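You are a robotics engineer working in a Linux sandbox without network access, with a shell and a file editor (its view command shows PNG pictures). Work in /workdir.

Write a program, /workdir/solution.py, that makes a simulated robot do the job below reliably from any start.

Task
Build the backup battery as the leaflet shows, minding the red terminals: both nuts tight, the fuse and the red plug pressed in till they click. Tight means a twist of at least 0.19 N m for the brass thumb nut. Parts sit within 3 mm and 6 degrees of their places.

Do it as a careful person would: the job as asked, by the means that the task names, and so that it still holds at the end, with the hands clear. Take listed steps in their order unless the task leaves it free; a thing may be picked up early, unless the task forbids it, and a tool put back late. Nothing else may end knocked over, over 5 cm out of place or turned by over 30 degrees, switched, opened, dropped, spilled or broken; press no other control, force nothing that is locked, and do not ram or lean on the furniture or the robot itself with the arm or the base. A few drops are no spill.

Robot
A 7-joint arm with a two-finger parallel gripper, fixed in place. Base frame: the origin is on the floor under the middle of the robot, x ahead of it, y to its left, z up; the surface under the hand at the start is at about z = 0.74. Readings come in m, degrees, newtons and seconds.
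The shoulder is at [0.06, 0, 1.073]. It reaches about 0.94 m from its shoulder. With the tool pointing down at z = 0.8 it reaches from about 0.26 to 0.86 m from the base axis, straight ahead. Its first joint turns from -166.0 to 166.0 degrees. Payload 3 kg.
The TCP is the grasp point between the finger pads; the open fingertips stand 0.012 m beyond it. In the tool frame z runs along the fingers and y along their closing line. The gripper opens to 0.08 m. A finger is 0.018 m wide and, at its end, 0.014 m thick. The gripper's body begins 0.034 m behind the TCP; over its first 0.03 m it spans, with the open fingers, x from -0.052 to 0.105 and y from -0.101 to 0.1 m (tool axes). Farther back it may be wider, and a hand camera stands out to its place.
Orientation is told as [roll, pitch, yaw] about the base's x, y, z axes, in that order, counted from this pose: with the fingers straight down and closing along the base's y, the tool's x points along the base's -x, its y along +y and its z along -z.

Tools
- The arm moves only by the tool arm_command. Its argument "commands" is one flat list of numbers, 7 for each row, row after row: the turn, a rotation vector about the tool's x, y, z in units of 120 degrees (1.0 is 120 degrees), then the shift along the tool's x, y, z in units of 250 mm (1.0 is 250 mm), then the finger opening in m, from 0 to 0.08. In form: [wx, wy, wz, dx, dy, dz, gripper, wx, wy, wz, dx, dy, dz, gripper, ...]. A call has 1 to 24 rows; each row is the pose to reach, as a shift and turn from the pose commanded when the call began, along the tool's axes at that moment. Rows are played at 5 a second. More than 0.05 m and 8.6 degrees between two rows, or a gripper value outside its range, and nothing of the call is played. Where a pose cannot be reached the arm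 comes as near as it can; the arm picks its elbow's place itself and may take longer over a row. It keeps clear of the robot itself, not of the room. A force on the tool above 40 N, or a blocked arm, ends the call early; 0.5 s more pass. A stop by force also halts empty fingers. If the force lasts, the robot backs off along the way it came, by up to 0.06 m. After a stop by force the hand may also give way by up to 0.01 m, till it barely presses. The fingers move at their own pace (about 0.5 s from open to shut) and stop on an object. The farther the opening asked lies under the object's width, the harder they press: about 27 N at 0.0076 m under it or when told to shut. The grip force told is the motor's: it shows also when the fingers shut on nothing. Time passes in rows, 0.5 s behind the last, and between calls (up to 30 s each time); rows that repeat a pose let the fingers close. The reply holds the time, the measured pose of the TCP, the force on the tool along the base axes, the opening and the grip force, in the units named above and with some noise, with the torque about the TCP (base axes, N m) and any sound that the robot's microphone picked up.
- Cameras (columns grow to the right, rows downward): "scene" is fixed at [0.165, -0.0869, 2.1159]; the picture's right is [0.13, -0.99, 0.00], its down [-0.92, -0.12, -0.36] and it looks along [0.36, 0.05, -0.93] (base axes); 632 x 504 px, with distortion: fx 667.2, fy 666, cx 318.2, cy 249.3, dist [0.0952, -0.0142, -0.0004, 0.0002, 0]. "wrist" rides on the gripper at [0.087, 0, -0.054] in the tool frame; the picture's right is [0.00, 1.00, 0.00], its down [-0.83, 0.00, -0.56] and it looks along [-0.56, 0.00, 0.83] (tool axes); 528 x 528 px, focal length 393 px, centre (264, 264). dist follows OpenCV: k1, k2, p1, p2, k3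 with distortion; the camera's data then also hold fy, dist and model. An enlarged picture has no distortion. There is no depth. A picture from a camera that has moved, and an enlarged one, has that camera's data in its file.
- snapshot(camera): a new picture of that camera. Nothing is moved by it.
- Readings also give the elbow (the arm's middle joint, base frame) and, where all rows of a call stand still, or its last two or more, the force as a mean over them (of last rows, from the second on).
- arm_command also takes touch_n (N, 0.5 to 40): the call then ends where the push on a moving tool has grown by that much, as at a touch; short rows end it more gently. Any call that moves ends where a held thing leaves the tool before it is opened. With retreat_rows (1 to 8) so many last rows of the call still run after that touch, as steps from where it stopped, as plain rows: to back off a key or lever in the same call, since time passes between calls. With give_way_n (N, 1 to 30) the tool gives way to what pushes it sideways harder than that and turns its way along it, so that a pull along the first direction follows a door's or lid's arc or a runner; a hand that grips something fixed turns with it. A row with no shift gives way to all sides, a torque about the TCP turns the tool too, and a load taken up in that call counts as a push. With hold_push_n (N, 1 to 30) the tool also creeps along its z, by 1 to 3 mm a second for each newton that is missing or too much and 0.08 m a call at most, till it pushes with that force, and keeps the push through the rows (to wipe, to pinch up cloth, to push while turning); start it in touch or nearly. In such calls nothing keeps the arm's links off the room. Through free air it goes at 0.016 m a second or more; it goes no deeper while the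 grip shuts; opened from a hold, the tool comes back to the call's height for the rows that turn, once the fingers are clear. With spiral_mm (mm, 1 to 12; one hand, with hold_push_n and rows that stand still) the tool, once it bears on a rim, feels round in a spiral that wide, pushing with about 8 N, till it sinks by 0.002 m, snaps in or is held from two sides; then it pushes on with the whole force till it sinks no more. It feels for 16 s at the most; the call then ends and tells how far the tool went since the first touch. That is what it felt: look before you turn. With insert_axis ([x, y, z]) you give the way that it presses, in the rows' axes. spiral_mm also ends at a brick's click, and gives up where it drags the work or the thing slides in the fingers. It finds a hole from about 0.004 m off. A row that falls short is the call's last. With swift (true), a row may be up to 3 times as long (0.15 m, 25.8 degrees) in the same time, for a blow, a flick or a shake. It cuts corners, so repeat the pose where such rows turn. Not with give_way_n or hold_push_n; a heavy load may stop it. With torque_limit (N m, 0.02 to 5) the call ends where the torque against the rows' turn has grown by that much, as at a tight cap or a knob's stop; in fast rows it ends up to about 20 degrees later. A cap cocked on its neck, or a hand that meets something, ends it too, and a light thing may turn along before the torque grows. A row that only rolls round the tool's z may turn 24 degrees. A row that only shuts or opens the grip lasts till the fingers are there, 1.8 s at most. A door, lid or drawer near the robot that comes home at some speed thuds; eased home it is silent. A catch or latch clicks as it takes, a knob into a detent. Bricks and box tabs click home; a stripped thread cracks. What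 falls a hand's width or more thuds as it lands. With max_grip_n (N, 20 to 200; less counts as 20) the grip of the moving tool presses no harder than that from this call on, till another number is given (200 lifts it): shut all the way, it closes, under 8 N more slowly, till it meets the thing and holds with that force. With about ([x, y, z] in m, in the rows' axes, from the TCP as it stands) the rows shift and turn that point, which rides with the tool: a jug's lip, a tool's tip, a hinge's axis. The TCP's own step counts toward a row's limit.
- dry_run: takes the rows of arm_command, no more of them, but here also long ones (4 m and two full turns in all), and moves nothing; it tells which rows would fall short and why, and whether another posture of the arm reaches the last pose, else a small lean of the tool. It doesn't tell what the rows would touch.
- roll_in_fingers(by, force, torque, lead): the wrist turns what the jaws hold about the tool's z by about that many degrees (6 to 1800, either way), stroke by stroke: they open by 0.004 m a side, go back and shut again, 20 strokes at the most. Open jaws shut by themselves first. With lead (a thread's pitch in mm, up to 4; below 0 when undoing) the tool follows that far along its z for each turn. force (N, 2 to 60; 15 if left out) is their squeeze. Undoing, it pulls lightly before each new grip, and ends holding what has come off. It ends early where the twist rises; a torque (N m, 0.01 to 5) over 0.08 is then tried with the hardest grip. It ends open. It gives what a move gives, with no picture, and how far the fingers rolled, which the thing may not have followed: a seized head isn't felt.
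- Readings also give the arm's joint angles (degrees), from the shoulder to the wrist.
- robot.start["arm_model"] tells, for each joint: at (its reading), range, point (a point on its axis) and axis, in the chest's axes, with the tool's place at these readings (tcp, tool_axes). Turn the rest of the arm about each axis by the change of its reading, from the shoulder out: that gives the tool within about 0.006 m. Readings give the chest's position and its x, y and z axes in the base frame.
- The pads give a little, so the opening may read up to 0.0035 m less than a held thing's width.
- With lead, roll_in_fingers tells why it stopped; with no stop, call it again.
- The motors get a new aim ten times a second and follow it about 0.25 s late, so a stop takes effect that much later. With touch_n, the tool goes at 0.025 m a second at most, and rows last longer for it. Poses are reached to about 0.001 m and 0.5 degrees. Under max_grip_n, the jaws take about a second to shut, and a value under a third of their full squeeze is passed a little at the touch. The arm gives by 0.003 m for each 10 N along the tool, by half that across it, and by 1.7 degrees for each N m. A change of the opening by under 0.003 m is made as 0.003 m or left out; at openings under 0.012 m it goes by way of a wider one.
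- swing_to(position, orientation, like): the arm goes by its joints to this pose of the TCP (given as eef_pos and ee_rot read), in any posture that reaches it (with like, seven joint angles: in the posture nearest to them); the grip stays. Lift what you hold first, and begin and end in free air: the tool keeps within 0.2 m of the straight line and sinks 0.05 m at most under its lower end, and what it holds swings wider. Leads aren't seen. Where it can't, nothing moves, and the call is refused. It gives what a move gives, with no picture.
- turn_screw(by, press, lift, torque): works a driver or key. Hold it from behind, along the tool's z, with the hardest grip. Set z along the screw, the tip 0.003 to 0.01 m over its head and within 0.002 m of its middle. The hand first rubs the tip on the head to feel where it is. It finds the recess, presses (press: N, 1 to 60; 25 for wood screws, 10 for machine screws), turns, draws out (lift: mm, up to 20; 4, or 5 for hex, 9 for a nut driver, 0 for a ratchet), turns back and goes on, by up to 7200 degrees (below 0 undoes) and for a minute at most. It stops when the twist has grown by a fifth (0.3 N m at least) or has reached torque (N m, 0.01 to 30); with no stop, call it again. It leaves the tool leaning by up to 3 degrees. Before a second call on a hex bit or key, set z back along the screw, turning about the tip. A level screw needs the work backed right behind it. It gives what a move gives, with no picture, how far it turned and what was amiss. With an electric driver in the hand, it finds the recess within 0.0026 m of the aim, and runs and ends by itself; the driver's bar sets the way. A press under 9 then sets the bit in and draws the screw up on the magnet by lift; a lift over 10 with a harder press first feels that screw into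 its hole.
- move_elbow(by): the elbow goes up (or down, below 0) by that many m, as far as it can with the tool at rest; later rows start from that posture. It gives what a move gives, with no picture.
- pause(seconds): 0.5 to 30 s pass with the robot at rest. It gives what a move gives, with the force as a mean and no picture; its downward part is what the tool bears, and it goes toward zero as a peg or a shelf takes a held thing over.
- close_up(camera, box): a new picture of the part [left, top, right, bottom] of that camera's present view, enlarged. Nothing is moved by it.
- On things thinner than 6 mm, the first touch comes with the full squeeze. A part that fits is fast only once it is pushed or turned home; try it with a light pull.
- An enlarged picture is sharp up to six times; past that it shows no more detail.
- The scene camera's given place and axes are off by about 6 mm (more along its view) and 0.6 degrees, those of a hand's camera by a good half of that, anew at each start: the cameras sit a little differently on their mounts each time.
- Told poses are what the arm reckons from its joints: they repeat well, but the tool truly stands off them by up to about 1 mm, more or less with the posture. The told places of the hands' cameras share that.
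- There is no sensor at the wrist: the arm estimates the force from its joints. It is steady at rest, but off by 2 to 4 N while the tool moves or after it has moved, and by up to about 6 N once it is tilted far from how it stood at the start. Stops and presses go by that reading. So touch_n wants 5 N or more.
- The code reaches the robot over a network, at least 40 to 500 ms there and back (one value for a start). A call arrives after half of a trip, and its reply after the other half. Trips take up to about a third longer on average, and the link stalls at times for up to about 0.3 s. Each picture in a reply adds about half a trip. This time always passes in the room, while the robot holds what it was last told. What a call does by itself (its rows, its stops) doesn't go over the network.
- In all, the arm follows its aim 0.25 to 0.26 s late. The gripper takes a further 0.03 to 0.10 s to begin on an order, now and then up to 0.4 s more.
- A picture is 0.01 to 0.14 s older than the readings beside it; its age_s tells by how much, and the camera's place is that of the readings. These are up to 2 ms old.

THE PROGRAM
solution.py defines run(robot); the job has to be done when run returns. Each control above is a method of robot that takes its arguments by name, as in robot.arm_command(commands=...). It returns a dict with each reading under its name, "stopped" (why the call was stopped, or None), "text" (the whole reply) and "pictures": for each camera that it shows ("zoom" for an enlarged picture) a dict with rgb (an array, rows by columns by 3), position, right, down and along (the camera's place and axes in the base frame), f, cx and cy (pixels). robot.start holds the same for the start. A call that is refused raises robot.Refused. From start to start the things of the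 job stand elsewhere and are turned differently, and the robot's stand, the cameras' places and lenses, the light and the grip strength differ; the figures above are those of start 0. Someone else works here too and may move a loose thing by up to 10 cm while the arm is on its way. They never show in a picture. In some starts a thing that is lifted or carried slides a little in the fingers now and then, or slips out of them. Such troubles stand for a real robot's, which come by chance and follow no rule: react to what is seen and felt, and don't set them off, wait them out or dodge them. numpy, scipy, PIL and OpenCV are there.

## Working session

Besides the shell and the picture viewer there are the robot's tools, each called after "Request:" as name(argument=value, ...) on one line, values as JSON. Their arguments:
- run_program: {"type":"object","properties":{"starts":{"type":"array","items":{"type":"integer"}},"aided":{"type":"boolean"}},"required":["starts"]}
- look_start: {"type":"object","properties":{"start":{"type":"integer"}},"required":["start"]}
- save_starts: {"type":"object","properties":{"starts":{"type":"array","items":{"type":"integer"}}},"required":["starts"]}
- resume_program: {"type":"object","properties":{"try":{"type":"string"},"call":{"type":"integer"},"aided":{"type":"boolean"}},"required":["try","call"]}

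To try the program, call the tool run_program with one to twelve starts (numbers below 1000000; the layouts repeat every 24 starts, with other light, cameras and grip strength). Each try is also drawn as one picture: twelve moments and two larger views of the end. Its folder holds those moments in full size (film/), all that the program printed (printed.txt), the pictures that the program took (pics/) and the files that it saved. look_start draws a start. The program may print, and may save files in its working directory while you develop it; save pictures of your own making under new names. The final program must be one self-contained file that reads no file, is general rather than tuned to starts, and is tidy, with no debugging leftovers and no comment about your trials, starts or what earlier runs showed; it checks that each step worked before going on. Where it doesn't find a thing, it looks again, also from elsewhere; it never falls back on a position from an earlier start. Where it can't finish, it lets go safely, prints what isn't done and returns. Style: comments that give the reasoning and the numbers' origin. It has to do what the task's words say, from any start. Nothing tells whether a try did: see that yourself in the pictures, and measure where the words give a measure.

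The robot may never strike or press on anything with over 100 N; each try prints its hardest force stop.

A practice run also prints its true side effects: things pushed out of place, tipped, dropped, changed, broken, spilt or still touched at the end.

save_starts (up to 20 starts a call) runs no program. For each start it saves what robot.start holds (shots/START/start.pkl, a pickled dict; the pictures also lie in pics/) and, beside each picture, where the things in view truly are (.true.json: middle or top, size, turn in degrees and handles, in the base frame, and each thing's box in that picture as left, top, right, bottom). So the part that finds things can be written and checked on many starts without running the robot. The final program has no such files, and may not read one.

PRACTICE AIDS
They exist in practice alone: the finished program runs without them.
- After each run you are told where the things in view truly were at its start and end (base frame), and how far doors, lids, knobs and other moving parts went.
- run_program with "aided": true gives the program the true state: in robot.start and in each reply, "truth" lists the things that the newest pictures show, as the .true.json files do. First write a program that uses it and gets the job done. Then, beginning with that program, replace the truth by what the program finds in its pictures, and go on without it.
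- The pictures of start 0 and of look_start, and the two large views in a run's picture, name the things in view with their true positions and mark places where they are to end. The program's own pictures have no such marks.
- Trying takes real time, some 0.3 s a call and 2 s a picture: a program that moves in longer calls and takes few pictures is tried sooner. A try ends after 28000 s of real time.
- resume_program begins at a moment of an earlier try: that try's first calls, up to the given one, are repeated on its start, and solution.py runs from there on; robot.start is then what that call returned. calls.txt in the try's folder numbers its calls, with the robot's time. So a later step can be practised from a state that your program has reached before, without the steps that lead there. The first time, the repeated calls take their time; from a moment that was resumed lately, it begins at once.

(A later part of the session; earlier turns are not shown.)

```bash
cd /workdir && cat src/i_plan.py
```

```text
# ---------------------------------------------------------------- the leaflet's steps

class Seat:
    """Where a part belongs: its pose in the frame's axes (mm), and the earlier parts that it fits to
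    (0 is the frame, 1 the first cell put in, and so on). At the height gate over the seat it first meets
    them; at the height stop it comes to rest, if it has to be screwed or pressed from there. aside is
    how far it keeps off a pillar till it is past that pillar's top."""

    def __init__(self, label, name, place, on, gate, stop=0, spin=0, aside=0):
        self.label, self.name, self.on, self.T = label, name, on, pose(rz(spin), np.array(place) * MM)
        self.gate, self.stop, self.aside = gate * MM, stop * MM, aside * MM

    def turned(self, spin):
        seat = copy.copy(self)
        seat.T = self.T @ pose(rz(spin))
        return seat


CELL_GATE, DIVIDER_GATE = 42.5 - FLOOR, FLOOR + 88 - RIB_TOP
LINK_Z, LID_Z, LINK_GATE = FLOOR + DISC_TOP, PILLAR_TOP + LID_TOP, POST_TOP - DISC_TOP
SEATS = [
    Seat("the frame", "frame", (0, 0, 0), (), 0),
    # Cells 1 and 3 have their red terminals at the back, then cells 2 and 4 have them in front.
    Seat("cell 1", "cell", (-1.5 * PITCH, 0, FLOOR), (0,), CELL_GATE, aside=2.5),
    Seat("cell 3", "cell", (0.5 * PITCH, 0, FLOOR), (0,), CELL_GATE),
    Seat("cell 2", "cell", (-0.5 * PITCH, 0, FLOOR), (0,), CELL_GATE, spin=180),
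    Seat("cell 4", "cell", (1.5 * PITCH, 0, FLOOR), (0,), CELL_GATE, spin=180, aside=1.8),
    Seat("the left divider", "divider", (-PITCH, 0, RIB_TOP), (1, 3), DIVIDER_GATE),
    Seat("the middle divider", "divider", (0, 0, RIB_TOP), (3, 2), DIVIDER_GATE),
    Seat("the right divider", "divider", (PITCH, 0, RIB_TOP), (2, 4), DIVIDER_GATE),
    Seat("the rear link", "link", (0, POST_Y, LINK_Z), (3, 2), LINK_GATE),
    Seat("the left front link", "link", (-PITCH, -POST_Y, LINK_Z), (1, 3), LINK_GATE),
    Seat("the right front link", "link", (PITCH, -POST_Y, LINK_Z), (2, 4), LINK_GATE),
    Seat("the lid", "lid", (0, 0, PILLAR_TOP), (0,), STUD_TOP - PILLAR_TOP),
    Seat("the left nut", "nut", (-STUD_X, 0, LID_Z), (0,), STUD_TOP - LID_Z, stop=6),
    Seat("the right nut", "nut", (STUD_X, 0, LID_Z), (0,), STUD_TOP - LID_Z, stop=6),
    Seat("the fuse", "fuse", (-SOCKET_X, 0, PILLAR_TOP + FUSE_SEAT - BLADE), (11,), BLADE, stop=6.5),
    Seat("the plug", "plug", (SOCKET_X, 0, PILLAR_TOP + PLUG_SEAT - PIN), (11,), PIN, stop=1.5),
]


def seat_pose(seat, built):
    """The seat as the parts that it fits to now stand."""
    poses = [built[k].T @ inv(SEATS[k].T) @ seat.T for k in seat.on]
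    T = between(poses[0], poses[-1], 0.5)
    return pose(tipping(T[:3, 2], UP) @ T[:3, :3], T[:3, 3])


# ---------------------------------------------------------------- choosing grips

HOVER = 0.09  # from this far over a grip the hand camera has the part in the middle of its picture
PUT_DOWN = {  # the ways that a part stays put on the bare table
    "cell": [np.eye(3), ry(90), ry(-90), rx(90), rx(-90)], "link": [np.eye(3), rx(90), rx(-90), rx(180)],
    "nut": [np.eye(3), rx(90), rx(-90), rx(180)], "lid": [rx(28), rx(90), rx(-90), rx(115), rx(-115)],
    "divider": [ry(90), ry(-90)], "fuse": [ry(90), ry(-90), rx(90), rx(-90)],
    "plug": [ry(108), ry(-108), rx(90), rx(-90)]}

ROOM_ON_HOLDER = Shape([block("table", 0, 0, 70, 44, 0, 20)])
SLOTS = {"fuse": (-SLOT_X, BLADE, 180), "plug": (SLOT_X, PIN, 30)}  # in the holder: place, depth, steps of turn


def ajar(width):
    """The least opening that frees a part; under 12 mm the jaws would go by way of a wider one.
    With no width, they stay shut to push."""
    return max(width + 5 * MM, 13 * MM) if width else 0.0


def way_up(tools):
    """The way out of a grip: as near to straight up as the pads' faces allow."""
    return unit(UP - tools[..., 2:3, 1] * tools[..., :3, 1])


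class Station:
    """A pose of a part, what each grip costs there (inf where it won't do), and the arm's postures.
    If it is in a seat, stop is how far over its final place."""

    def __init__(self, bench, part, T, grips, seat=None, stop=0.0, room=1 * MM):
        self.T, self.seat, self.stop = T, seat, stop
        self.rest, self.in_holder = self, False  # rest is the station that the part drops into when it is let go
        self.rise = HOVER
        if seat:  # so far over all that is built that a part which has slid in the fingers still clears it
            top = max(thing.corners[:, 2].max() for thing in bench.built)
            self.rise = top + 28 * MM - part.at(T).corners[:, 2].min()
        tools, kin = T @ grips.poses, bench.arm.kin
        self.costs, self.postures = np.full(len(tools), np.inf), np.zeros((len(tools), 7))
        gaps, ways = np.zeros(len(tools)), way_up(tools) * self.rise
        usable = (tools[:, 2, 2] < -0.15) & (np.abs(tools[:, 2, 1]) < 0.65)
        if seat:
            usable &= grips.costs < Grips.MAKESHIFT
        for width in np.unique(grips.widths):
            k = np.nonzero(usable & (grips.widths == width))[0]
            k = k[clearance(tools[k], hand(ajar(width)), [TABLE_TOP, part.at(T)], ways[k], 2 * MM) > room - 1 * MM]
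            gaps[k] = clearance(tools[k], hand(ajar(width)), bench.obstacles(part), ways[k], 7 * MM)
        k = np.nonzero(gaps > room)[0]
        if len(k):
            low, reached = kin.postures(tools[k])
            high, lifted = kin.solve(pose(p=ways[k]) @ tools[k], low, steps=20)
            # The robot picks its elbow's place itself, so the links are given 8 mm more room than the hand.
            gaps[k] = np.minimum(gaps[k], np.minimum(bench.arm_room(low), bench.arm_room(high)) - 8 * MM)
            lean = np.degrees(np.arccos(-tools[k, 2, 2].clip(-1)))
            cramped = (20 - np.minimum(kin.room(low), kin.room(high))).clip(0) / 14
            cost = (lean / 45) ** 2 + 2 * (1 - gaps[k] / (7 * MM)) ** 2 + 2 * cramped ** 2
            # One mishap may be chance; after more of them at much the same tool pose, others are preferred.
            cost += 2.5 * np.maximum(0, sum(alike(tools[k], mishap) for mishap in bench.mishaps) - 1)
            if seat:  # the camera has to see the battery past the load, and sees little if it is level with it
                over = shift(z=seat.gate - stop + 0.01)
                share = bench.in_sight([bench.built[n] for n in seat.on], over @ tools[k], part.at(over @ T))
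                cost += np.where(share > 0.04, 12 * (1 - share / 0.2).clip(0), np.inf)
                eyes = (tools[k] @ bench.camera)[:, 2, 3]
                cost += 2 * (eyes < tools[k, 2, 3] + 20 * MM) + 14 * (eyes < T[2, 3] + 5 * MM)
                cost += stop * {"divider": 100, "fuse": 800}.get(part.name, 0)
                cost += 7 * (part.name == "fuse") * (lean > 50)  # its blade is hidden then, and it tends to topple
            self.costs[k], self.postures[k] = np.where(reached & lifted & (gaps[k] > room), cost, np.inf), high


class Planner:
    REGRIP, DEAD_END = 4, 100  # the costs of putting a part down: to take it anew, or with no way on

    def __init__(self, bench):
        self.bench, self.grips = bench, {name: grips_on(name) for name in FACES}

    def goals(self, part, seat, grips):
        """The stations where the part may be let go. A divider that is a third in its gap or more slides down
        the rest by itself. The fuse stands shakily till it is home, so the grip had better take it all the way."""
        T = seat_pose(seat, self.bench.built)
        stops = {"divider": (0, 0.025, 0.048), "fuse": (0, seat.stop)}.get(part.name, (seat.stop,))
        return [Station(self.bench, part, T @ shift(z=stop) @ twin, grips, seat, stop)
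                for twin in TWINS[part.name] for stop in stops]

    def handiness(self, part):
        """How good each of the bench's places is for the part: bare, at an easy reach, near the battery.
        A part that slips from the hovering hand may tumble 0.2 m, so the table's edge counts till 0.25 m off."""
        bench = self.bench
        places, radius = bench.places, np.linalg.norm(bench.places[..., :2], axis=2)
        distances = [bench.distance_to(thing) for thing in bench.things if thing is not part]
        free = np.min([0.6 * bench.margin.clip(None, 0.25)] + distances, 0)
        reach = 0.3 * np.abs(radius - 0.52) + 2 * (radius - 0.8).clip(0)
        return free - reach - 0.06 * np.linalg.norm(places - bench.built[0].middle, axis=2)

    def bare_spots(self, part):
        """The two best spots of the table."""
        places, merit, spots = self.bench.places, self.handiness(part), []
        for _ in range(2):
            spots.append(shift(*places.reshape(-1, 3)[merit.argmax()]))
            merit[np.linalg.norm(places - spots[-1][:3, 3], axis=2) < 0.15] = -1
        return spots

    def layovers(self, part, seat, grips, thorough=False):
        """Stations on bare spots, and on the way to a seat also where the hand can lean farther: on top of
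        the wooden holder, in its slots, and for the round-pinned plug in its socket, turned any way."""
        bench, spots, stations, slots = self.bench, self.bare_spots(part), [], []
        for holder in bench.named("holder") * bool(seat and part.name in ("fuse", "plug", "divider")):
            top = upright(holder.T) @ shift(z=holder.shape.size[2])
            if clearance(top @ shift(z=0.003), [Thing("air", ROOM_ON_HOLDER, np.eye(4))], bench.obstacles(part))[0] > 0:
                spots += [top] * (part.name != "plug")
                slots = self.in_holder(part, holder, grips) if part.name in SLOTS else []
        for spot, (k, rest) in itertools.product(spots, enumerate(PUT_DOWN[part.name])):
            if thorough and spot is spots[0]:
                stations += self.on_spot(part, spot, rest, grips, [(1, 0, 0), (-1, 0, 0), (0, 1, 0), (0, -1, 0)])
            elif k == 0 or angle_between(rest[2], part.T[2, :3]) < 60:
                stations += self.on_spot(part, spot, rest, grips)
        for other in [seat.turned(spin) for spin in range(30, 360, 30) if spin != 180 and seat is SEATS[-1]]:
            stations.append(Station(bench, part, seat_pose(other, bench.built) @ shift(z=4 * MM), grips, other, 4 * MM))
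        return stations + slots

    def on_spot(self, part, spot, rest, grips, axes=()):
        """The part on its rest, turned every way, and tipped about the axes by less than would topple it."""
        tips = [np.radians(0.7 * part.shape.toppling(rest, axis)) * np.array(axis) for axis in axes]
        stations = []
        for yaw in range(0, 360, 45):
            R = spot[:3, :3] @ rz(yaw) @ turn([(0, 0, 0)] + [tip for tip in tips if np.linalg.norm(tip) > 0.15]) @ rest
            poses = laid(part.shape, R, np.tile(spot[:2, 3], (len(R), 1)), spot[2, 3] - TABLE)
            stations += self.settling(part, poses, grips)
        return stations

    def in_holder(self, part, holder, grips):
        """The slots have 2 mm of play or more: a part that is in by 6 mm may lean by 16 degrees, and rights itself."""
        (x, depth, step), stations = SLOTS[part.name], []
        for yaw in range(0, 360, step):
            mouth = holder.T @ pose(rz(yaw), (x * MM, 0, holder.shape.size[2]))
            poses = [mouth @ shift(z=-3 * MM) @ pose(ry(tilt)) @ shift(z=-3 * MM) for tilt in (0, 8, -8, 16, -16)]
            stations += self.settling(part, [mouth @ shift(z=-depth * MM)] + poses, grips)[1:]
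        for station in stations:
            station.in_holder = True
        return stations

    def settling(self, part, poses, grips):
        """Stations from all of which the part settles into the first."""
        stations = [Station(self.bench, part, T, grips) for T in poses]
        for station in stations:
            station.rest = stations[0]
            station.costs += min(gap(station.T, poses[0])[1] / 8, 3)
        return stations

    def onward(self, stations, grips):
        """For each station and grip, the cost of the cheapest chain of grips from there to the seat."""
        left = np.array([0 if station.seat in SEATS else self.DEAD_END for station in stations])
        costs = np.array([station.costs for station in stations])
        leaving = np.array([station.rest.costs for station in stations])
        for _ in range(4):
            arriving = (costs + left[:, None]).min(0) + np.where(grips.costs < Grips.MAKESHIFT, grips.costs, np.inf)
            left = np.minimum(left, (leaving + arriving).min(1) + self.REGRIP)
        return costs + left[:, None]

    def plan(self, parts, seat):
        """Which of the parts to take, with which grip, and the station to take it to. Plain ways are
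        tried first, then ways by the table, then all means on one part after the other. Empty if there is no way."""
        usual, best = self.grips[seat.name], (self.DEAD_END,)
        for effort, part in itertools.product(range(3), parts):
            if best[0] < (0, 2 * self.REGRIP, self.DEAD_END)[effort]:
                break
            grips = usual + makeshift_grips(part) if effort == 2 else usual
            start = Station(self.bench, part, part.T, grips).costs + grips.costs
            if np.isinf(start.min()):
                continue
            needed = np.isfinite(start) | (grips.costs < Grips.MAKESHIFT) & (effort > 0)
            grips, start = grips.only(needed), start[needed]
            stations = self.goals(part, seat, grips) + (self.layovers(part, seat, grips, effort == 2) if effort else [])
            totals = start + self.onward(stations, grips)
            s, g = np.unravel_index(totals.argmin(), totals.shape)
            if totals[s, g] < best[0]:
                best = totals[s, g], part, grips.only([g]), stations[s]
        return best[1:]

    def within_grasp(self, part):
        return np.isfinite(Station(self.bench, part, part.T, self.grips[part.name] + makeshift_grips(part)).costs.min())

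    def barred(self, parts):
        """Those of the parts that the hand couldn't get at past the finished battery, with 4 mm to spare."""
        bench, known, T = self.bench, self.bench.things, shift(z=4 * MM) @ self.bench.built[0].T
        coming = [Thing(seat.name, SHAPES[seat.name], T @ seat.T) for seat in SEATS[len(bench.built):-1]]
        bench.things = [thing for thing in known if thing.name != "lid"] + coming
        parts, bench.things = [part for part in parts if not self.within_grasp(part)], known
        return parts

    def seat_open(self, part, seat):
        return any(np.isfinite(goal.costs.min()) for goal in self.goals(part, seat, self.grips[seat.name]))

    def workable(self, parts, seat):
        """Whether the hand has room both at one of the parts and at the seat."""
        return any(map(self.within_grasp, parts)) and self.seat_open(parts[0], seat)

    def clearing(self, parts, seat):
        """Where there is no plan: one for taking a part, or else a neighbour that is in the way, to a bare spot."""
        bench, movers = self.bench, parts
        if not self.workable(parts, seat):
            movers = []
            for thing in [thing for thing in bench.things if thing.name in FACES and thing not in bench.built + parts]:
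                if min(np.linalg.norm(thing.middle - other.middle) for other in parts + bench.built) < 0.17:
                    bench.things.remove(thing)
                    movers += [thing] * self.workable(parts, seat)
                    bench.things.append(thing)
        return self.removal(movers)

    def removal(self, parts):
        """A plan for taking one of the parts to a bare spot; empty if there is none."""
        for part in parts:
            if all(np.linalg.norm((part.middle - spot[:3, 3])[:2]) > 0.03 for spot in self.bare_spots(part)):
                grips = self.grips[part.name] + makeshift_grips(part)
                stations = self.layovers(part, None, grips)
                ends = [station.costs for station in stations] + [np.full(len(grips.costs), self.DEAD_END)]
                totals = Station(self.bench, part, part.T, grips).costs + grips.costs + ends
                s, g = np.unravel_index(totals.argmin(), totals.shape)
                if np.isfinite(totals[s, g]):
                    return part, grips.only([g]), (stations + [None])[s]
        return ()

    def shoves(self, part):
        """The pushes that there is room for, best first: each as the pose to push from, and the way.
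        A short one may nudge other loose things along, for they may end up to 5 cm out of place."""
        bench, merit, options = self.bench, self.handiness(part), []
        others, fixed = bench.obstacles(part)[1:], bench.built + bench.named("leaflet")
        for angle in range(0, 360, 20):
            grips = shoving_grips(part, rz(angle)[:, 0], bench.rng)
            start = Station(bench, part, part.T, grips).costs + grips.costs
            grips, start = grips.only(np.isfinite(start)), start[np.isfinite(start)]
            for length in (0.025, 0.04, 0.08) * bool(len(start)):
                way = length * rz(angle)[:, 0]
                nudging, blocked = (clearance(shift(*0.4 * way), [part], things, 0.6 * way)[0] < -2 * MM
                                    for things in (others, fixed))
                if blocked or nudging and length > 0.04 or bench.margin[bench.place_of(part.middle + way)] < 0.05:
                    break
                costs = start + Station(bench, part, shift(*way) @ part.T, grips).costs
                costs[clearance(part.T @ grips.poses, hand(0), others, way) < 1 * MM] = np.inf
                if np.isfinite(costs.min()):
                    cost = costs.min() + 3 * nudging - merit[bench.place_of(part.middle + way)] / 0.005
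                    options.append((cost, grips.only([costs.argmin()]), way))
        return [option[1:] for option in sorted(options, key=lambda option: option[0])]

    def shoving(self, parts):
        """Where none of the parts can be gripped: a part, and a push after which it can, if there is one.
        With no such push, any that brings it to a better place."""
        fallback = ()
        for part in parts:
            T, merit = part.T, self.handiness(part)
            for grip, way in self.shoves(part)[:12]:
                part.T = shift(*way) @ T
                freed, part.T = self.within_grasp(part), T
                if freed:
                    return part, grip, way
                gain = merit[self.bench.place_of(part.middle + way)] - merit[self.bench.place_of(part.middle)]
                fallback = fallback or (part, grip, way) * bool(gain > 0.01)
        return fallback

    def stance(self, seat):
        """How the upright tool can work on the seat's part: on a nut it has to roll by 35 degrees either way.
        Returns its axes at no roll, and the pose and the posture to begin from, 4 cm up; empty if it can't."""
        bench, kin, choices = self.bench, self.bench.arm.kin, [(-np.inf,)]
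        turns, height = ((35, -35), 8 * MM) if seat.name == "nut" else ((0,), SHAPES[seat.name].corners[:, 2].max())
        place = (bench.built[0].T @ seat.T)[:3, 3] + (height + TIP * MM) * UP
        for half in (0, 180):
            R = rz(heading(bench.built[0].T[:3, 0]) + half) @ DOWN
            tools = np.array([pose(rz(a) @ R, place + up * UP) for up in (seat.stop + 0.04, 0) for a in turns])
            q = kin.postures(tools[0])[0][0]
            postures, reached = kin.solve(tools, q)
            room = np.min([clearance(tools, hand(0.03), bench.obstacles(*bench.built)), bench.arm_room(postures)])
            if reached.all() and room > 2 * MM:
                merit = min(kin.room(postures).min(), 30) + room / MM - np.abs(q - bench.arm.q).max() / 30
                choices.append((merit, R, tools[0], q))
        return max(choices, key=lambda choice: choice[0])[1:]

    def slide_grip(self, way):
        """The grip by which the battery can be slid along the way, if there is one and the way is free."""
        bench, grips = self.bench, sliding_grips()
        frame, others = bench.built[0], bench.obstacles(*bench.built)[1:]
        on_table = bench.margin[bench.place_of(frame.middle + way)] > 0.12
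        others = [thing for thing in others if thing.lift < 4 * MM or thing.name not in FACES]  # not what rides on it
        if not on_table or clearance(shift(*unit(way) * 0.004), bench.built, others, way)[0] < 3 * MM:
            return None
        costs = grips.costs + Station(bench, frame, frame.T, grips).costs
        costs[clearance(frame.T @ grips.poses, hand(0.08), others, way) < 5 * MM] = np.inf
        costs[clearance(frame.T @ grips.poses, hand(0.065), bench.built[1:]) < 1 * MM] = np.inf
        with bench.supposing(way):
            costs += Station(bench, frame, frame.T, grips).costs
        return grips.only([costs.argmin()]) if np.isfinite(costs.min()) else None

    def drawing(self, aid, goal):
        """A hold on the aid, and the pose as near to the goal as that hold can draw it; empty if there is none."""
        bench, grips, plan = self.bench, leading_grips(aid.name), ()
        costs, fixed = Station(bench, aid, aid.T, grips).costs, bench.built + bench.named("leaflet")
        for T in (between(aid.T, goal, share) for share in (0.25, 0.5, 0.75, 1)):
            costs += Station(bench, aid, T, grips).costs
            if np.isinf(costs.min()) or clearance(T, [aid.at(np.eye(4))], fixed)[0] < -2 * MM:
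                break
            plan = grips.only([costs.argmin()]), T
        return plan

    def make_room(self, enough, distances=(0.035, 0.07, 0.11)):
        """The shortest slide of the battery after which enough() holds: its grip and its way, if there is one."""
        toward_robot = -unit(self.bench.built[0].middle * (1, 1, 0))
        for distance, angle in itertools.product(distances, sorted(range(-150, 181, 30), key=abs)):
            way = distance * rz(angle) @ toward_robot
            grip = self.slide_grip(way)
            with self.bench.supposing(way):
                if grip and enough():
                    return grip, way
        return ()

    def recheck(self, station):
        """The station as it is for the grip that the hand now has on its load; None if that won't do there."""
        bench = self.bench
        grip = Grips(inv(bench.in_hand), [bench.width], [0])
        fresh = Station(bench, bench.held, station.T, grip, station.seat, station.stop, room=0)
        fresh.rest, fresh.in_holder = station.rest, station.in_holder
        return fresh if np.isfinite(fresh.costs[0]) else None

    def replan(self, seat, doubts):
        """The best station for the load as it is now held, or None. After one doubt about the grip, a
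        station on the table is preferred; after more, nothing else will do."""
        bench, load = self.bench, self.bench.load()
        grips = Grips(inv(bench.in_hand), [bench.width], [self.REGRIP]) + self.grips[load.name]
        seat = seat if seat.name == load.name and doubts < 2 else None
        for thorough in (False, True):
            stations = (self.goals(load, seat, grips) if seat else []) + self.layovers(load, seat, grips, thorough)
            shunned = np.array([bool(doubts and station.seat) for station in stations])
            totals = self.onward(stations, grips)[:, 0] + 2 * self.DEAD_END * shunned
            station = np.isfinite(totals.min()) and self.recheck(stations[totals.argmin()])
            if station:
                return station
        return None
```

```bash
cd /workdir && sed -n 1,300p src/j_job.py
```

```text
# ---------------------------------------------------------------- the job

class Job:
    TRIES = 30  # grips and setbacks for one part
    # Where a part is aimed at, try after try (mm): the seats leave 0.5 to 1 mm a side, and chamfers as much again.
    AIMS = [(0, 0), (0, 0), (0.9, 0), (-0.9, 0), (0, 1.1), (0, -1.1), (0, 2), (0, -2)]

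    def __init__(self, robot):
        self.arm = Arm(robot)
        self.bench = Bench(self.arm)
        self.planner = Planner(self.bench)
        self.done = 0  # the number of the last seat whose step is finished
        self.stuck = 0  # how many times running there has been no plan
        self.foresight = 6  # how many more times, at the most, the parts that come after the lid are seen to before it
        self.slid = np.zeros(3)  # how far the battery has been slid to make room
        self.goal = self.arm.T  # the tool pose at which a part is to be taken or left next

    # ---- taking and leaving

    def approach(self, part, grip):
        """Hover over the place where the part is to be gripped."""
        self.goal = part.T @ grip.poses[0]
        posture = Station(self.bench, part, part.T, grip).postures[0]
        self.arm.set_jaws(max(grip.widths[0] + 14 * MM, 0.05))
        self.bench.travel(pose(p=way_up(self.goal) * HOVER) @ self.goal, posture)

    def descend(self, part, grip):
        """Go down to the part from the hovering place, with the jaws as wide as there is room for."""
        arm, bench = self.arm, self.bench
        tool, width = part.T @ grip.poses[0], grip.widths[0]
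        if np.isinf(Station(bench, part, part.T, grip, room=0.5 * MM).costs[0]) or gap(arm.T, tool)[1] > 20:
            raise Setback(f"the {part.name} lies otherwise than it seemed")
        way = way_up(tool)
        openings = [ajar(width) + extra * MM * bool(width) for extra in (0, 3, 6, 10)]
        gaps = [clearance(tool, hand(o), bench.things, way * HOVER, 3 * MM)[0] for o in openings]
        arm.set_jaws(max(o for o, g in zip(openings, gaps) if g >= gaps[0] - 0.1 * MM))
        bench.go(pose(p=way * 0.04) @ tool)
        if part not in bench.trusted and not bench.outlined(part, bench.look(part.corners, wide=False)):
            bench.trusted.append(part)
            part.views = []
            bench.go(pose(p=way * HOVER) @ tool)
            raise Setback(f"the {part.name} seems to have been moved")
        part.tried.append(grip.poses[0])
        if not (arm.feel(pose(p=way * 0.006) @ tool) and arm.feel(tool)):
            arm.move(pose(p=way * HOVER) @ tool)
            bench.recover(part)
            bench.review(part.middle)
            raise Setback(f"the fingers met something on the way to the {part.name}")
        return tool

    def seize(self, part, grip):
        arm, width = self.arm, grip.widths[0]
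        tool = self.descend(part, grip)
        if part.corners[:, 2].max() < TABLE + 6 * MM:  # for a thin part the fingers bear on the table with some 3 N
            arm.move(shift(z=-min(finger.lift for finger in fingers(tool, width)) - 1 * MM) @ tool)
        arm.roll([0] * 2, [min(arm.asked, ajar(width - 2 * MM))] * 2)  # with little run-up the pads meet it gently
        arm.set_jaws(0)
        if not max(0.5 * MM, 0.5 * width - 2 * MM) < arm.opening < width + 2 * MM:
            self.unhand(max(width, arm.opening))
            self.bench.recover(part)
            raise Setback(f"the grip on the {part.name} failed")
        return tool

    def unhand(self, width, back=0.0):
        """Open, and go up; but first back along the fingers by so much."""
        arm = self.arm
        arm.set_jaws(ajar(width))
        tool, way = arm.aim @ shift(z=-back), way_up(arm.aim)
        arm.feel(*[tool] * bool(back), pose(p=way * 0.025) @ tool)
        arm.move(pose(p=way * HOVER) @ tool)  # as far as the arm reaches

    def take(self, part, grip):
        arm, bench = self.arm, self.bench
        self.approach(part, grip)
        bench.inspect(part)
        tool = self.seize(part, grip)
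        bench.hold(part, inv(grip.poses[0]), min(grip.widths[0], arm.opening + 2 * MM))
        arm.feel(shift(z=0.02) @ tool)
        bench.check_hold()
        bench.go(pose(p=way_up(tool) * HOVER) @ tool)
        bench.sight_load(bench.look(bench.load().corners, wide=False))
        slid, swivel = gap(inv(bench.in_hand), grip.poses[0])
        if slid > 13 * MM and swivel < 12:  # the 18 mm pads have next to no hold left, so it isn't carried off
            drop = (part.T - tool @ bench.in_hand)[2, 3]
            arm.feel(shift(z=drop + 0.02) @ tool, shift(z=drop) @ tool)  # back the way it came, out of a slot maybe
            self.let_go()
            raise Setback(f"the {part.name} has slid almost out of the fingers")

    def bear_down(self, part, grip):
        """Set the fingertips down, so that they press with some 6 N."""
        tool = self.descend(part, grip)
        self.arm.feel(shift(z=-0.01) @ tool, force=8)
        self.arm.move(shift(z=-1.5 * MM) @ self.arm.T)
        return tool

    def shove(self, part, grip, way):
        """Move a part over the table with the shut fingertips."""
        arm, bench = self.arm, self.bench
        self.approach(part, grip)
        bench.inspect(part)
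        tool = self.bear_down(part, grip)
        arm.feel(shift(*way) @ arm.aim, force=20)
        gone = (arm.T - tool)[:3, 3] * (1, 1, 0)
        part.T = shift(*gone) @ part.T
        arm.feel(shift(*gone - 4 * MM * unit(way)) @ tool)
        self.unhand(0)
        arm.set_jaws(0.06)
        bench.recover(part)

    def slide(self, grip, way):
        """Slide the battery over the table. It lags some 6 mm behind the hand, as arm and grip give."""
        arm, bench, frame, lag = self.arm, self.bench, self.bench.built[0], 6 * MM * unit(way)
        self.approach(frame, grip)
        views = bench.look()
        bench.check_around(views[0])
        bench.sight_battery(views)
        bench.trusted.append(frame)
        tool, before = self.seize(frame, grip), frame.middle
        arm.feel(shift(*way + lag) @ tool, force=25)
        bench.shift_battery(shift(*(arm.T - tool)[:2, 3] - lag[:2]) @ frame.T)
        self.unhand(grip.widths[0], back=0.04)  # out from under the lid's end
        if bench.sight_battery(bench.look()) < 0.35:  # it may have lagged and turned
            bench.recover(frame)
        self.slid += (frame.middle - before) * (1, 1, 0)

    def look_ahead(self):
        """With its lid on, the battery is harder to slide and to reach over. So now is the time to slide it, if it
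        stands too far off for the upright hand or bars the way to a later part. Returns a plan to fetch such a part."""
        planner, barred = self.planner, self.planner.barred(self.bench.loose("nut", "fuse", "plug"))

        def enough():
            return all(map(planner.within_grasp, barred)) and all(planner.stance(seat) for seat in SEATS if seat.stop)

        for part in barred:
            self.bench.recover(part)
        slide = not enough() and planner.make_room(enough, (0.035, 0.05))
        if slide:
            self.slide(*slide)
        plan = planner.removal(planner.barred(barred))
        if not (slide or plan):
            self.foresight = 0
            self.slide_back()
        return plan

    def slide_back(self):
        """Nothing may end over 5 cm out of its place; 4 cm leave some for what the nuts' strokes drag."""
        for rest in (0.015, 0.028) * 3:
            way = rest * unit(self.slid) - self.slid
            grip = np.linalg.norm(self.slid) > 0.04 and self.planner.slide_grip(way)
            try:
                if grip:
                    self.slide(grip, way)
            except Setback as setback:
                print(f"the battery: {setback}")

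    def draw(self, aid, goal):
        """Draw a wooden aid toward the goal; it clings to the fingertips better than to the table."""
        arm, bench, plan = self.arm, self.bench, self.planner.drawing(aid, goal)
        if not plan:
            raise Setback("the hand has no room")
        grip, goal = plan
        self.approach(aid, grip)
        settle(aid, bench.look(aid.corners), bench.things, STANDING, (4, 2, 1))
        self.bear_down(aid, grip)
        hold = inv(aid.T) @ arm.aim
        arm.feel(goal @ hold, force=20)
        aid.T = arm.aim @ inv(hold)
        bench.go(shift(z=4 * MM) @ arm.T)
        self.unhand(grip.widths[0])

    def let_go(self):
        self.bench.check_hold()
        part = self.bench.release()
        self.unhand(self.bench.width)
        return part

    def carry_to(self, station):
        """Bring the load over the station and see that, as it is held by then, the hand has room there."""
        bench = self.bench
        self.goal = station.T @ inv(bench.in_hand)
        bench.travel(shift(z=station.rise) @ self.goal, station.postures[0])
        views = bench.look(np.vstack([bench.load().corners, bench.held.at(station.T).corners]))
        bench.sight_load(views)
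        bench.check_around(views[0])
        if not self.planner.recheck(station):
            raise Setback(f"the {bench.held.name} has shifted in the fingers")
        return views

    def put_down(self, station):
        arm, bench = self.arm, self.bench
        self.carry_to(station)
        bench.go(shift(z=0.035) @ station.T @ inv(bench.in_hand))
        if station.in_holder:
            return self.stand_up(station)
        if arm.feel(shift(z=0.004) @ station.T @ inv(bench.in_hand)):
            arm.feel(station.T @ inv(bench.in_hand))
        part = self.let_go()
        if gap(station.T, station.rest.T)[1] > 1:
            bench.recover(part)

    def set_aside(self):
        """Lower the load onto a bare spot till it or the fingers touch, however it may be held."""
        arm, bench = self.arm, self.bench
        turns = np.array([rz(yaw) @ DOWN for yaw in range(0, 360, 45)])
        tools = self.planner.bare_spots(bench.held)[0] @ pose(turns, 0.15 * UP)
        postures, reached = arm.kin.postures(tools)
        k = (np.abs(postures - arm.q).max(1) + 1000 * ~reached).argmin()
        bench.travel(tools[k], postures[k])
        arm.feel(shift(z=(TIP + 2) * MM - 0.15) @ tools[k])
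        return self.let_go()

    def stand_up(self, station):
        """From just over the holder, drop the load into its slot."""
        arm, bench, holder = self.arm, self.bench, self.bench.named("holder")[0]
        local, sunk = inv(holder.T) @ station.T, inv(holder.T) @ station.rest.T

        def tool(up):
            return shift(z=up) @ holder.T @ local @ inv(bench.in_hand)

        for up in (0.014, 0.009):
            views = bench.look(np.vstack([bench.load().corners, holder.corners]))
            bench.sight_load(views)
            if bench.sight_holder(views) < 0.3:
                bench.go(tool(HOVER))
                bench.recover(holder)
                raise Setback("the holder isn't where it was")
            arm.feel(tool(up))
        arm.feel(tool(0))
        bench.check_hold()
        if (arm.T - tool(0))[2, 3] > 3 * MM:
            bench.go(tool(HOVER))
            raise Setback("it won't go into the holder")
        self.let_go().T = holder.T @ sunk

    # ---- putting a part in

    def insert(self, station):
        """Lower the load into its seat and let go. Returns the part, or None if it won't go in."""
        arm, bench, seat = self.arm, self.bench, station.seat
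        stop = max(station.stop, seat.stop)

        def goal(up, x=0.0, y=0.0):
            return nearest_twin(seat.name, seat_pose(seat, bench.built) @ shift(x, y, up), station.T)

        def tool(*place):
            return goal(*place) @ inv(bench.in_hand)

        def lower(*places):
            """Tells whether the tool came within 2.5 mm of the last place's height."""
            arm.feel(*(tool(*place) for place in places))
            bench.check_hold()
            return (arm.T - tool(*places[-1]))[2, 3] < 2.5 * MM

        def sight():
            views = bench.look(np.vstack([bench.load().corners, bench.held.at(goal(seat.gate)).corners]))
            bench.sight_load(views)
            bench.sight_battery(views, seat.on)
            if seat.name == "nut":
                bench.sight_stud(views, seat)

        if bench.sight_battery(self.carry_to(station), seat.on) < 0.2:
            bench.recover(bench.built[0])
            raise Setback("the battery isn't where it was")
        past = (PILLAR_TOP - FLOOR - 10) * MM
        by_pillar = [(past + 0.06, seat.aside), (past, seat.aside), (past - 0.03, seat.aside / 3)]
        arm.snapped = False
        if lower(*by_pillar * bool(seat.aside), (seat.gate + 0.012,)):
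            for x, y in np.array(self.AIMS) * MM:
                sight()
                for _ in range(4):  # the arm lands better after a move than it corrects at rest
                    lower((seat.gate + 0.005, x, y))
                    lower((seat.gate + 0.0015, x, y))
                    if np.linalg.norm((bench.load().T - goal(0, x, y))[:2, 3]) < 0.3 * MM:
                        break
                if (lower((max(seat.gate - 0.005, stop), x, y))
                        and (seat.gate < 0.02 or lower((stop + 0.005,))) and lower((stop,))):
                    if seat.gate < 0.02:  # a small part may have swivelled in the fingers instead of going in
                        bench.sight_load(bench.look(bench.load().corners, wide=False))
                    if self.sits(bench.load(), seat, stop):
                        if station.stop < stop or seat is SEATS[-1] and arm.T[2, 2] < -0.9:
                            self.push_home(arm.aim, stop + 2 * MM)
                        part = self.let_go()
                        part.T = shift(z=seat.stop - stop) @ part.T
                        return part
                bench.go(shift(z=max(0, (goal(seat.gate + 0.008) - bench.load().T)[2, 3])) @ arm.T)
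        bench.go(shift(z=(goal(station.rise + stop) - bench.load().T)[2, 3]) @ arm.T)

    def sits(self, part, seat, stop=0.0):
        """Whether the part is in its seat, or at most stop over it, within the task's 3 mm and 6 degrees. The small
        parts on the lid are seen up to 3.5 mm too high; a nut or a fuse that isn't fast stands 6 mm higher still."""
        local = inv(seat_pose(seat, self.bench.built)) @ part.T
        skew = gap(np.eye(4), nearest_twin(part.name, local, np.eye(4)))[1]
        x, y, z = apply(local, part.shape.centre) - apply(nearest_twin(part.name, np.eye(4), local), part.shape.centre)
        return np.hypot(x, y) < 2.8 * MM and -3 * MM < z < stop + (4.4 if seat.stop else 2.8) * MM and skew < 5

    def verify(self, part, seat, stop=0.0):
        """See that the part sits, from where the hand is or else from other sides."""
        bench, views, left = self.bench, [], part.T
```

```bash
cd /workdir && sed -n 300,571p src/j_job.py
```

```text
        bench, views, left = self.bench, [], part.T

        def fit(start):
            part.T = start
            return adjust([part], views, bench.things, (2, 1), (2, 2, 2, 1.5, 1.5, 2)), part.T

        for attempt in range(3):
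            if attempt:
                bench.vantage(part.middle, 0.22, views)
            views = bench.look(part.corners)
            starts = [left, nearest_twin(part.name, shift(z=stop) @ seat_pose(seat, bench.built), left)]
            part.T = max(map(fit, starts), key=lambda result: result[0])[1]
            bench.sight_battery(views, seat.on)
            edges = adjust([part], views, bench.things, (1, 0.5), (1, 1, 1, 1, 1, 1))
            bench.paint(views, part)
            orient(part, views)
            if edges > 0.4 and bench.shows(part, views)[0] > 0.1 and self.sits(part, seat, stop):
                part.T = nearest_twin(part.name, part.T, seat_pose(seat, bench.built))
                return True
        part.T = left
        return False

    def choose(self, seat):
        """A plan for the next grip. Empty if, for want of one, something else was done that may help."""
        bench, planner = self.bench, self.planner
        while seat.name == "lid" and self.foresight:
            self.foresight -= 1
            plan = self.look_ahead()
            if plan:
                return plan
        parts, into_frame = bench.loose(seat.name), inv(bench.built[0].T)
        # One that has fallen onto the battery would be in the way of the others.
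        astray = [part for part in parts if (np.abs(apply(into_frame, part.middle)[:2]) < (0.09, 0.045)).all()]
        plan = astray and planner.plan(astray, seat) or planner.plan(parts, seat)
        self.stuck = 0 if plan else self.stuck + 1
        if self.stuck % 5 == 1 or not parts:  # something may have been seen wrongly
            bench.reconsider(parts)
            return ()
        return plan or planner.clearing(parts, seat) or self.rearrange(parts, seat)

    def rearrange(self, parts, seat):
        """Push a part to where it can be gripped; where that can't be done or hasn't helped, slide the battery."""
        planner = self.planner
        push = planner.seat_open(parts[0], seat) and planner.shoving(parts)
        slide = (self.stuck > 3 or not push) and planner.make_room(
            lambda: planner.workable(parts, seat) and planner.plan(parts, seat))
        if slide:
            self.slide(*slide)
        elif push:
            self.shove(*push)
        else:
            raise Setback("the hand has no room")

    def place(self, seat):
        """Get a part into the seat, by way of the table where no one grip does for both ends of the way."""
        bench, planner = self.bench, self.planner
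        station, doubts, bumps = None, 0, [self.arm.bumps]
        for _ in range(self.TRIES):
            try:
                if self.arm.bumps > bumps[-1]:  # something isn't as it was thought to be
                    bumps.append(self.arm.bumps)
                    if len(bumps) > 4:
                        break
                    bench.review(self.arm.T[:3, 3] * (1, 1, 0) + (TABLE + 0.04) * UP)
                if not bench.held:
                    for part in bench.loose(seat.name):  # one that has turned out to be in stays in
                        if self.sits(part, seat, seat.stop) and self.verify(part, seat, seat.stop):
                            return part
                    plan = self.choose(seat)
                    if not plan:
                        continue
                    part, grip, station = plan
                    self.take(part, grip)
                    doubts = int(grip.costs[0] >= Grips.MAKESHIFT)
                if bench.load_edges < 0.3:  # there is no telling how it is held
                    station, doubts = None, doubts + 1
                station = station and planner.recheck(station) or planner.replan(seat, doubts)
                if not station:
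                    bench.recover(self.set_aside())
                    continue
                if not station.seat:
                    self.put_down(station)
                    continue
                part = self.insert(station)
                doubts += 1
                if not part:
                    bench.mishaps.append(self.goal)  # after so many aims it counts twice
                    raise Setback("it won't go in")
                if not self.verify(part, station.seat, seat.stop):
                    bench.recover(part)
                    raise Setback("it doesn't sit right")
                if station.seat is seat:
                    return part
            except Setback as setback:
                print(f"{seat.label}: {setback}")
                bench.mishaps.append(self.goal)
                station = None
        raise Setback(f"{seat.label} isn't in its place")

    # ---- making a part fast

    def hover_over(self, seat, opening):
        """Go over the seat with the tool upright. Returns the tool's axes where it closes along the frame's y."""
        planner = self.planner
        slide = not planner.stance(seat) and planner.make_room(lambda: planner.stance(seat))
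        if slide:
            self.slide(*slide)
        if not planner.stance(seat):
            raise Setback("the hand can't stand upright over it")
        R, tool, posture = planner.stance(seat)
        self.arm.set_jaws(opening)
        self.bench.travel(tool, posture)
        return R

    def screw(self, nut, seat):
        """Run the nut down and tighten it. The strokes keep within 35 degrees of the frame's y, where the
        fingers clear the sockets, and their tips stay 8 mm over the nut's foot, above the terminals' caps."""
        arm, bench = self.arm, self.bench
        free, high, low = 30 * MM, (8 + TIP) * MM, (3 + TIP) * MM

        def tool(angle, height):
            return pose(rz(angle) @ R, nut.T[:3, 3] + height * UP)

        def sight():
            """Follow the nut, and the battery that the strokes drag along. Returns the way left to go."""
            views, before = bench.look(nut.corners, wide=False), nut.T
            if adjust([nut], views, bench.things, (3, 1.5, 0.8, 0.5), (0.5, 0.5, 0.01, 1.5, 1.5, 3)) < 0.35:
                nut.T = before
                raise Setback("the nut can't be made out")
            after, nut.T = nut.T, before
            bench.shift_battery(shift(*(after - before)[:2, 3]) @ bench.built[0].T)
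            nut.T = after
            return (nut.T - seat_pose(seat, bench.built))[2, 3]

        R = self.hover_over(seat, free)
        bench.sight_battery(bench.look(nut.corners))
        left, stalls = sight(), 0
        if not (arm.feel(tool(35, high + 0.012)) and arm.feel(tool(35, high))):
            raise Setback("the fingers met something on the way to the nut")
        # The nut's height is seen up to 3.5 mm wrong, but its changes to 0.3 mm. So it is turned, 1.2 mm at a
        # time, till it stops sinking: twice over if it still seems high. One that hasn't caught stands 6 mm up.
        while not stalls or left > 2.2 * MM * stalls:
            for _ in range(6):
                # Rows of 23 degrees, and a rest at each end because the arm lags behind the jaws.
                bench.go(tool(35, high))
                if stalls:  # the thread may not have caught: bear on it with some 5 N
                    arm.set_jaws(0)
                    arm.move(tool(35, high - 1.5 * MM))
                if not arm.roll([0, 0, 23, 46, 70, 70, 70, 70, 46, 23, 0], [0] * 7 + [free] * 4):
                    raise Setback(f"a stroke was stopped: {arm.state['stopped']}")
                nut.T = shift(z=-LEAD * MM * 70 / 360) @ nut.T
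            before, left = left, sight()
            stalls = stalls + 1 if before - left < 0.35 * MM else 0
            if stalls > 2:
                raise Setback("the nut doesn't run down")
        # The pads hold best with the whole knurl between them; that low, they have to keep to the side
        # away from the cap. The twist is felt to about 0.1 N m only, so it has to pass 0.22 N m in six of
        # eight strokes, and each of them goes on till the pads slip: at 0.25 N m for a 25 N grip, more for a harder.
        start, tight = 30 * (seat.T[0, 3] < 0), []
        while sum(tight[-8:]) < 6:
            if len(tight) == 40:
                raise Setback("the nut doesn't get tight")
            bench.go(tool(start, high))
            if len(tight) % 4 == 0:
                sight()
            arm.feel(tool(start, low))
            arm.set_jaws(0)
            tight.append(not arm.roll(range(5, 31, 5), torque_limit=0.22))
            if tight[-1]:
                arm.roll(np.linspace(0, gap(arm.T, tool(start - 30, low))[1], 5)[1:])
            arm.set_jaws(free)
        arm.feel(shift(z=0.025) @ arm.aim)

    def push_home(self, tool, travel):
        """Push down from the tool pose, 1.5 mm (5 N) more at a time, till the catch is heard. Catches take
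        25 N at the most, so one that has borne 31 N in silence was home already. Returns the way gone."""
        arm, unloaded = self.arm, self.arm.state["wrist_force"][2]
        for depth in np.arange(0, 20, 1.5) * MM:
            moved = arm.play(arm.aim, [shift(z=-depth) @ tool])
            gone = (tool - arm.T)[2, 3]
            if not moved or arm.snapped or gone > travel or arm.state["wrist_force"][2] - unloaded > 31:
                break
        arm.play(arm.aim, [shift(z=1 * MM - gone) @ tool])
        return gone

    def press(self, part, seat):
        """Press the part home with the shut fingertips."""
        arm = self.arm
        R = self.hover_over(seat, 0)
        tool = pose(R, part.T[:3, 3] + (part.shape.corners[:, 2].max() + TIP * MM) * UP)
        arm.feel(shift(z=0.012) @ tool)
        arm.feel(shift(z=0.003) @ tool)
        part.T = shift(z=-self.push_home(tool, 0.012)) @ part.T
        self.bench.go(shift(z=0.05) @ tool)
        arm.set_jaws(0.05)

    def fasten(self, part, seat):
        for _ in range(4):
            try:
                if part.name == "nut":
                    self.screw(part, seat)
                elif not self.arm.snapped:
                    self.press(part, seat)
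                if self.verify(part, seat):
                    return
                self.arm.snapped = False
            except Setback as setback:
                print(f"{seat.label}: {setback}")
                self.arm.set_jaws(0.032)
                self.arm.move(shift(z=0.04) @ self.arm.T)
        raise Setback(f"{seat.label} isn't fast")

    # ---- from first to last

    def build(self):
        self.bench.survey()
        homes = {aid.name: aid.T for aid in self.bench.loose(*AIDS)}
        for seat in SEATS[self.done + 1:]:
            part = self.place(seat)
            self.bench.built.append(part)
            if seat.stop:
                self.fasten(part, seat)
            self.done += 1
            self.slide_back()
        self.tidy_up(homes)

    def astray(self, aid, home):
        """Look at the aid. Returns the pose it has to go back to, if it is near the task's 5 cm or 30 degrees off."""
        self.bench.recover(aid)
        home = min(home, home @ pose(rz(180)), key=lambda T: gap(T, aid.T)[1])  # its ends look alike
        return home if np.greater(gap(home, aid.T), (0.04, 24)).any() else None

    def tidy_up(self, homes):
        """The wooden aids are light: a part that falls, or is taken off one, may push it aside. One that
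        is drawn back may nudge another, so they are all looked at till none is astray."""
        for tries_left in range(4, -1, -1):
            amiss = []
            for aid in self.bench.loose(*homes):
                try:
                    home = self.astray(aid, homes[aid.name])
                    if home is not None:
                        amiss.append(aid.name)
                        if tries_left:
                            self.draw(aid, home)
                except Setback as setback:
                    print(f"the {aid.name}: {setback}")
            if not amiss:
                return
        raise Setback(f"the {' and the '.join(amiss)} couldn't be put back")

    def withdraw(self):
        """Put down what is still held, if need be right where it is, and take the hand away."""
        arm, bench = self.arm, self.bench
        try:
            if bench.held:
                self.set_aside()
        except Setback:
            if bench.held:
                arm.feel(shift(z=-bench.load().lift) @ arm.T)
                self.let_go()
        arm.move(*bench.loft(arm.T, arm.q, 0.28)[:2])


def run(robot):
    job = Job(robot)
    for stage in (job.build, job.withdraw):
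        try:
            stage()
        except (Setback, LookupError, ValueError) as trouble:  # the last two: a fit or a plan with nothing to go on
            print(f"Given up: {trouble}.")
    missing = [seat.label for seat in SEATS[job.done + 1:]]
    print(f"Not done: {', '.join(missing)}." if missing else "The battery is built.")
```

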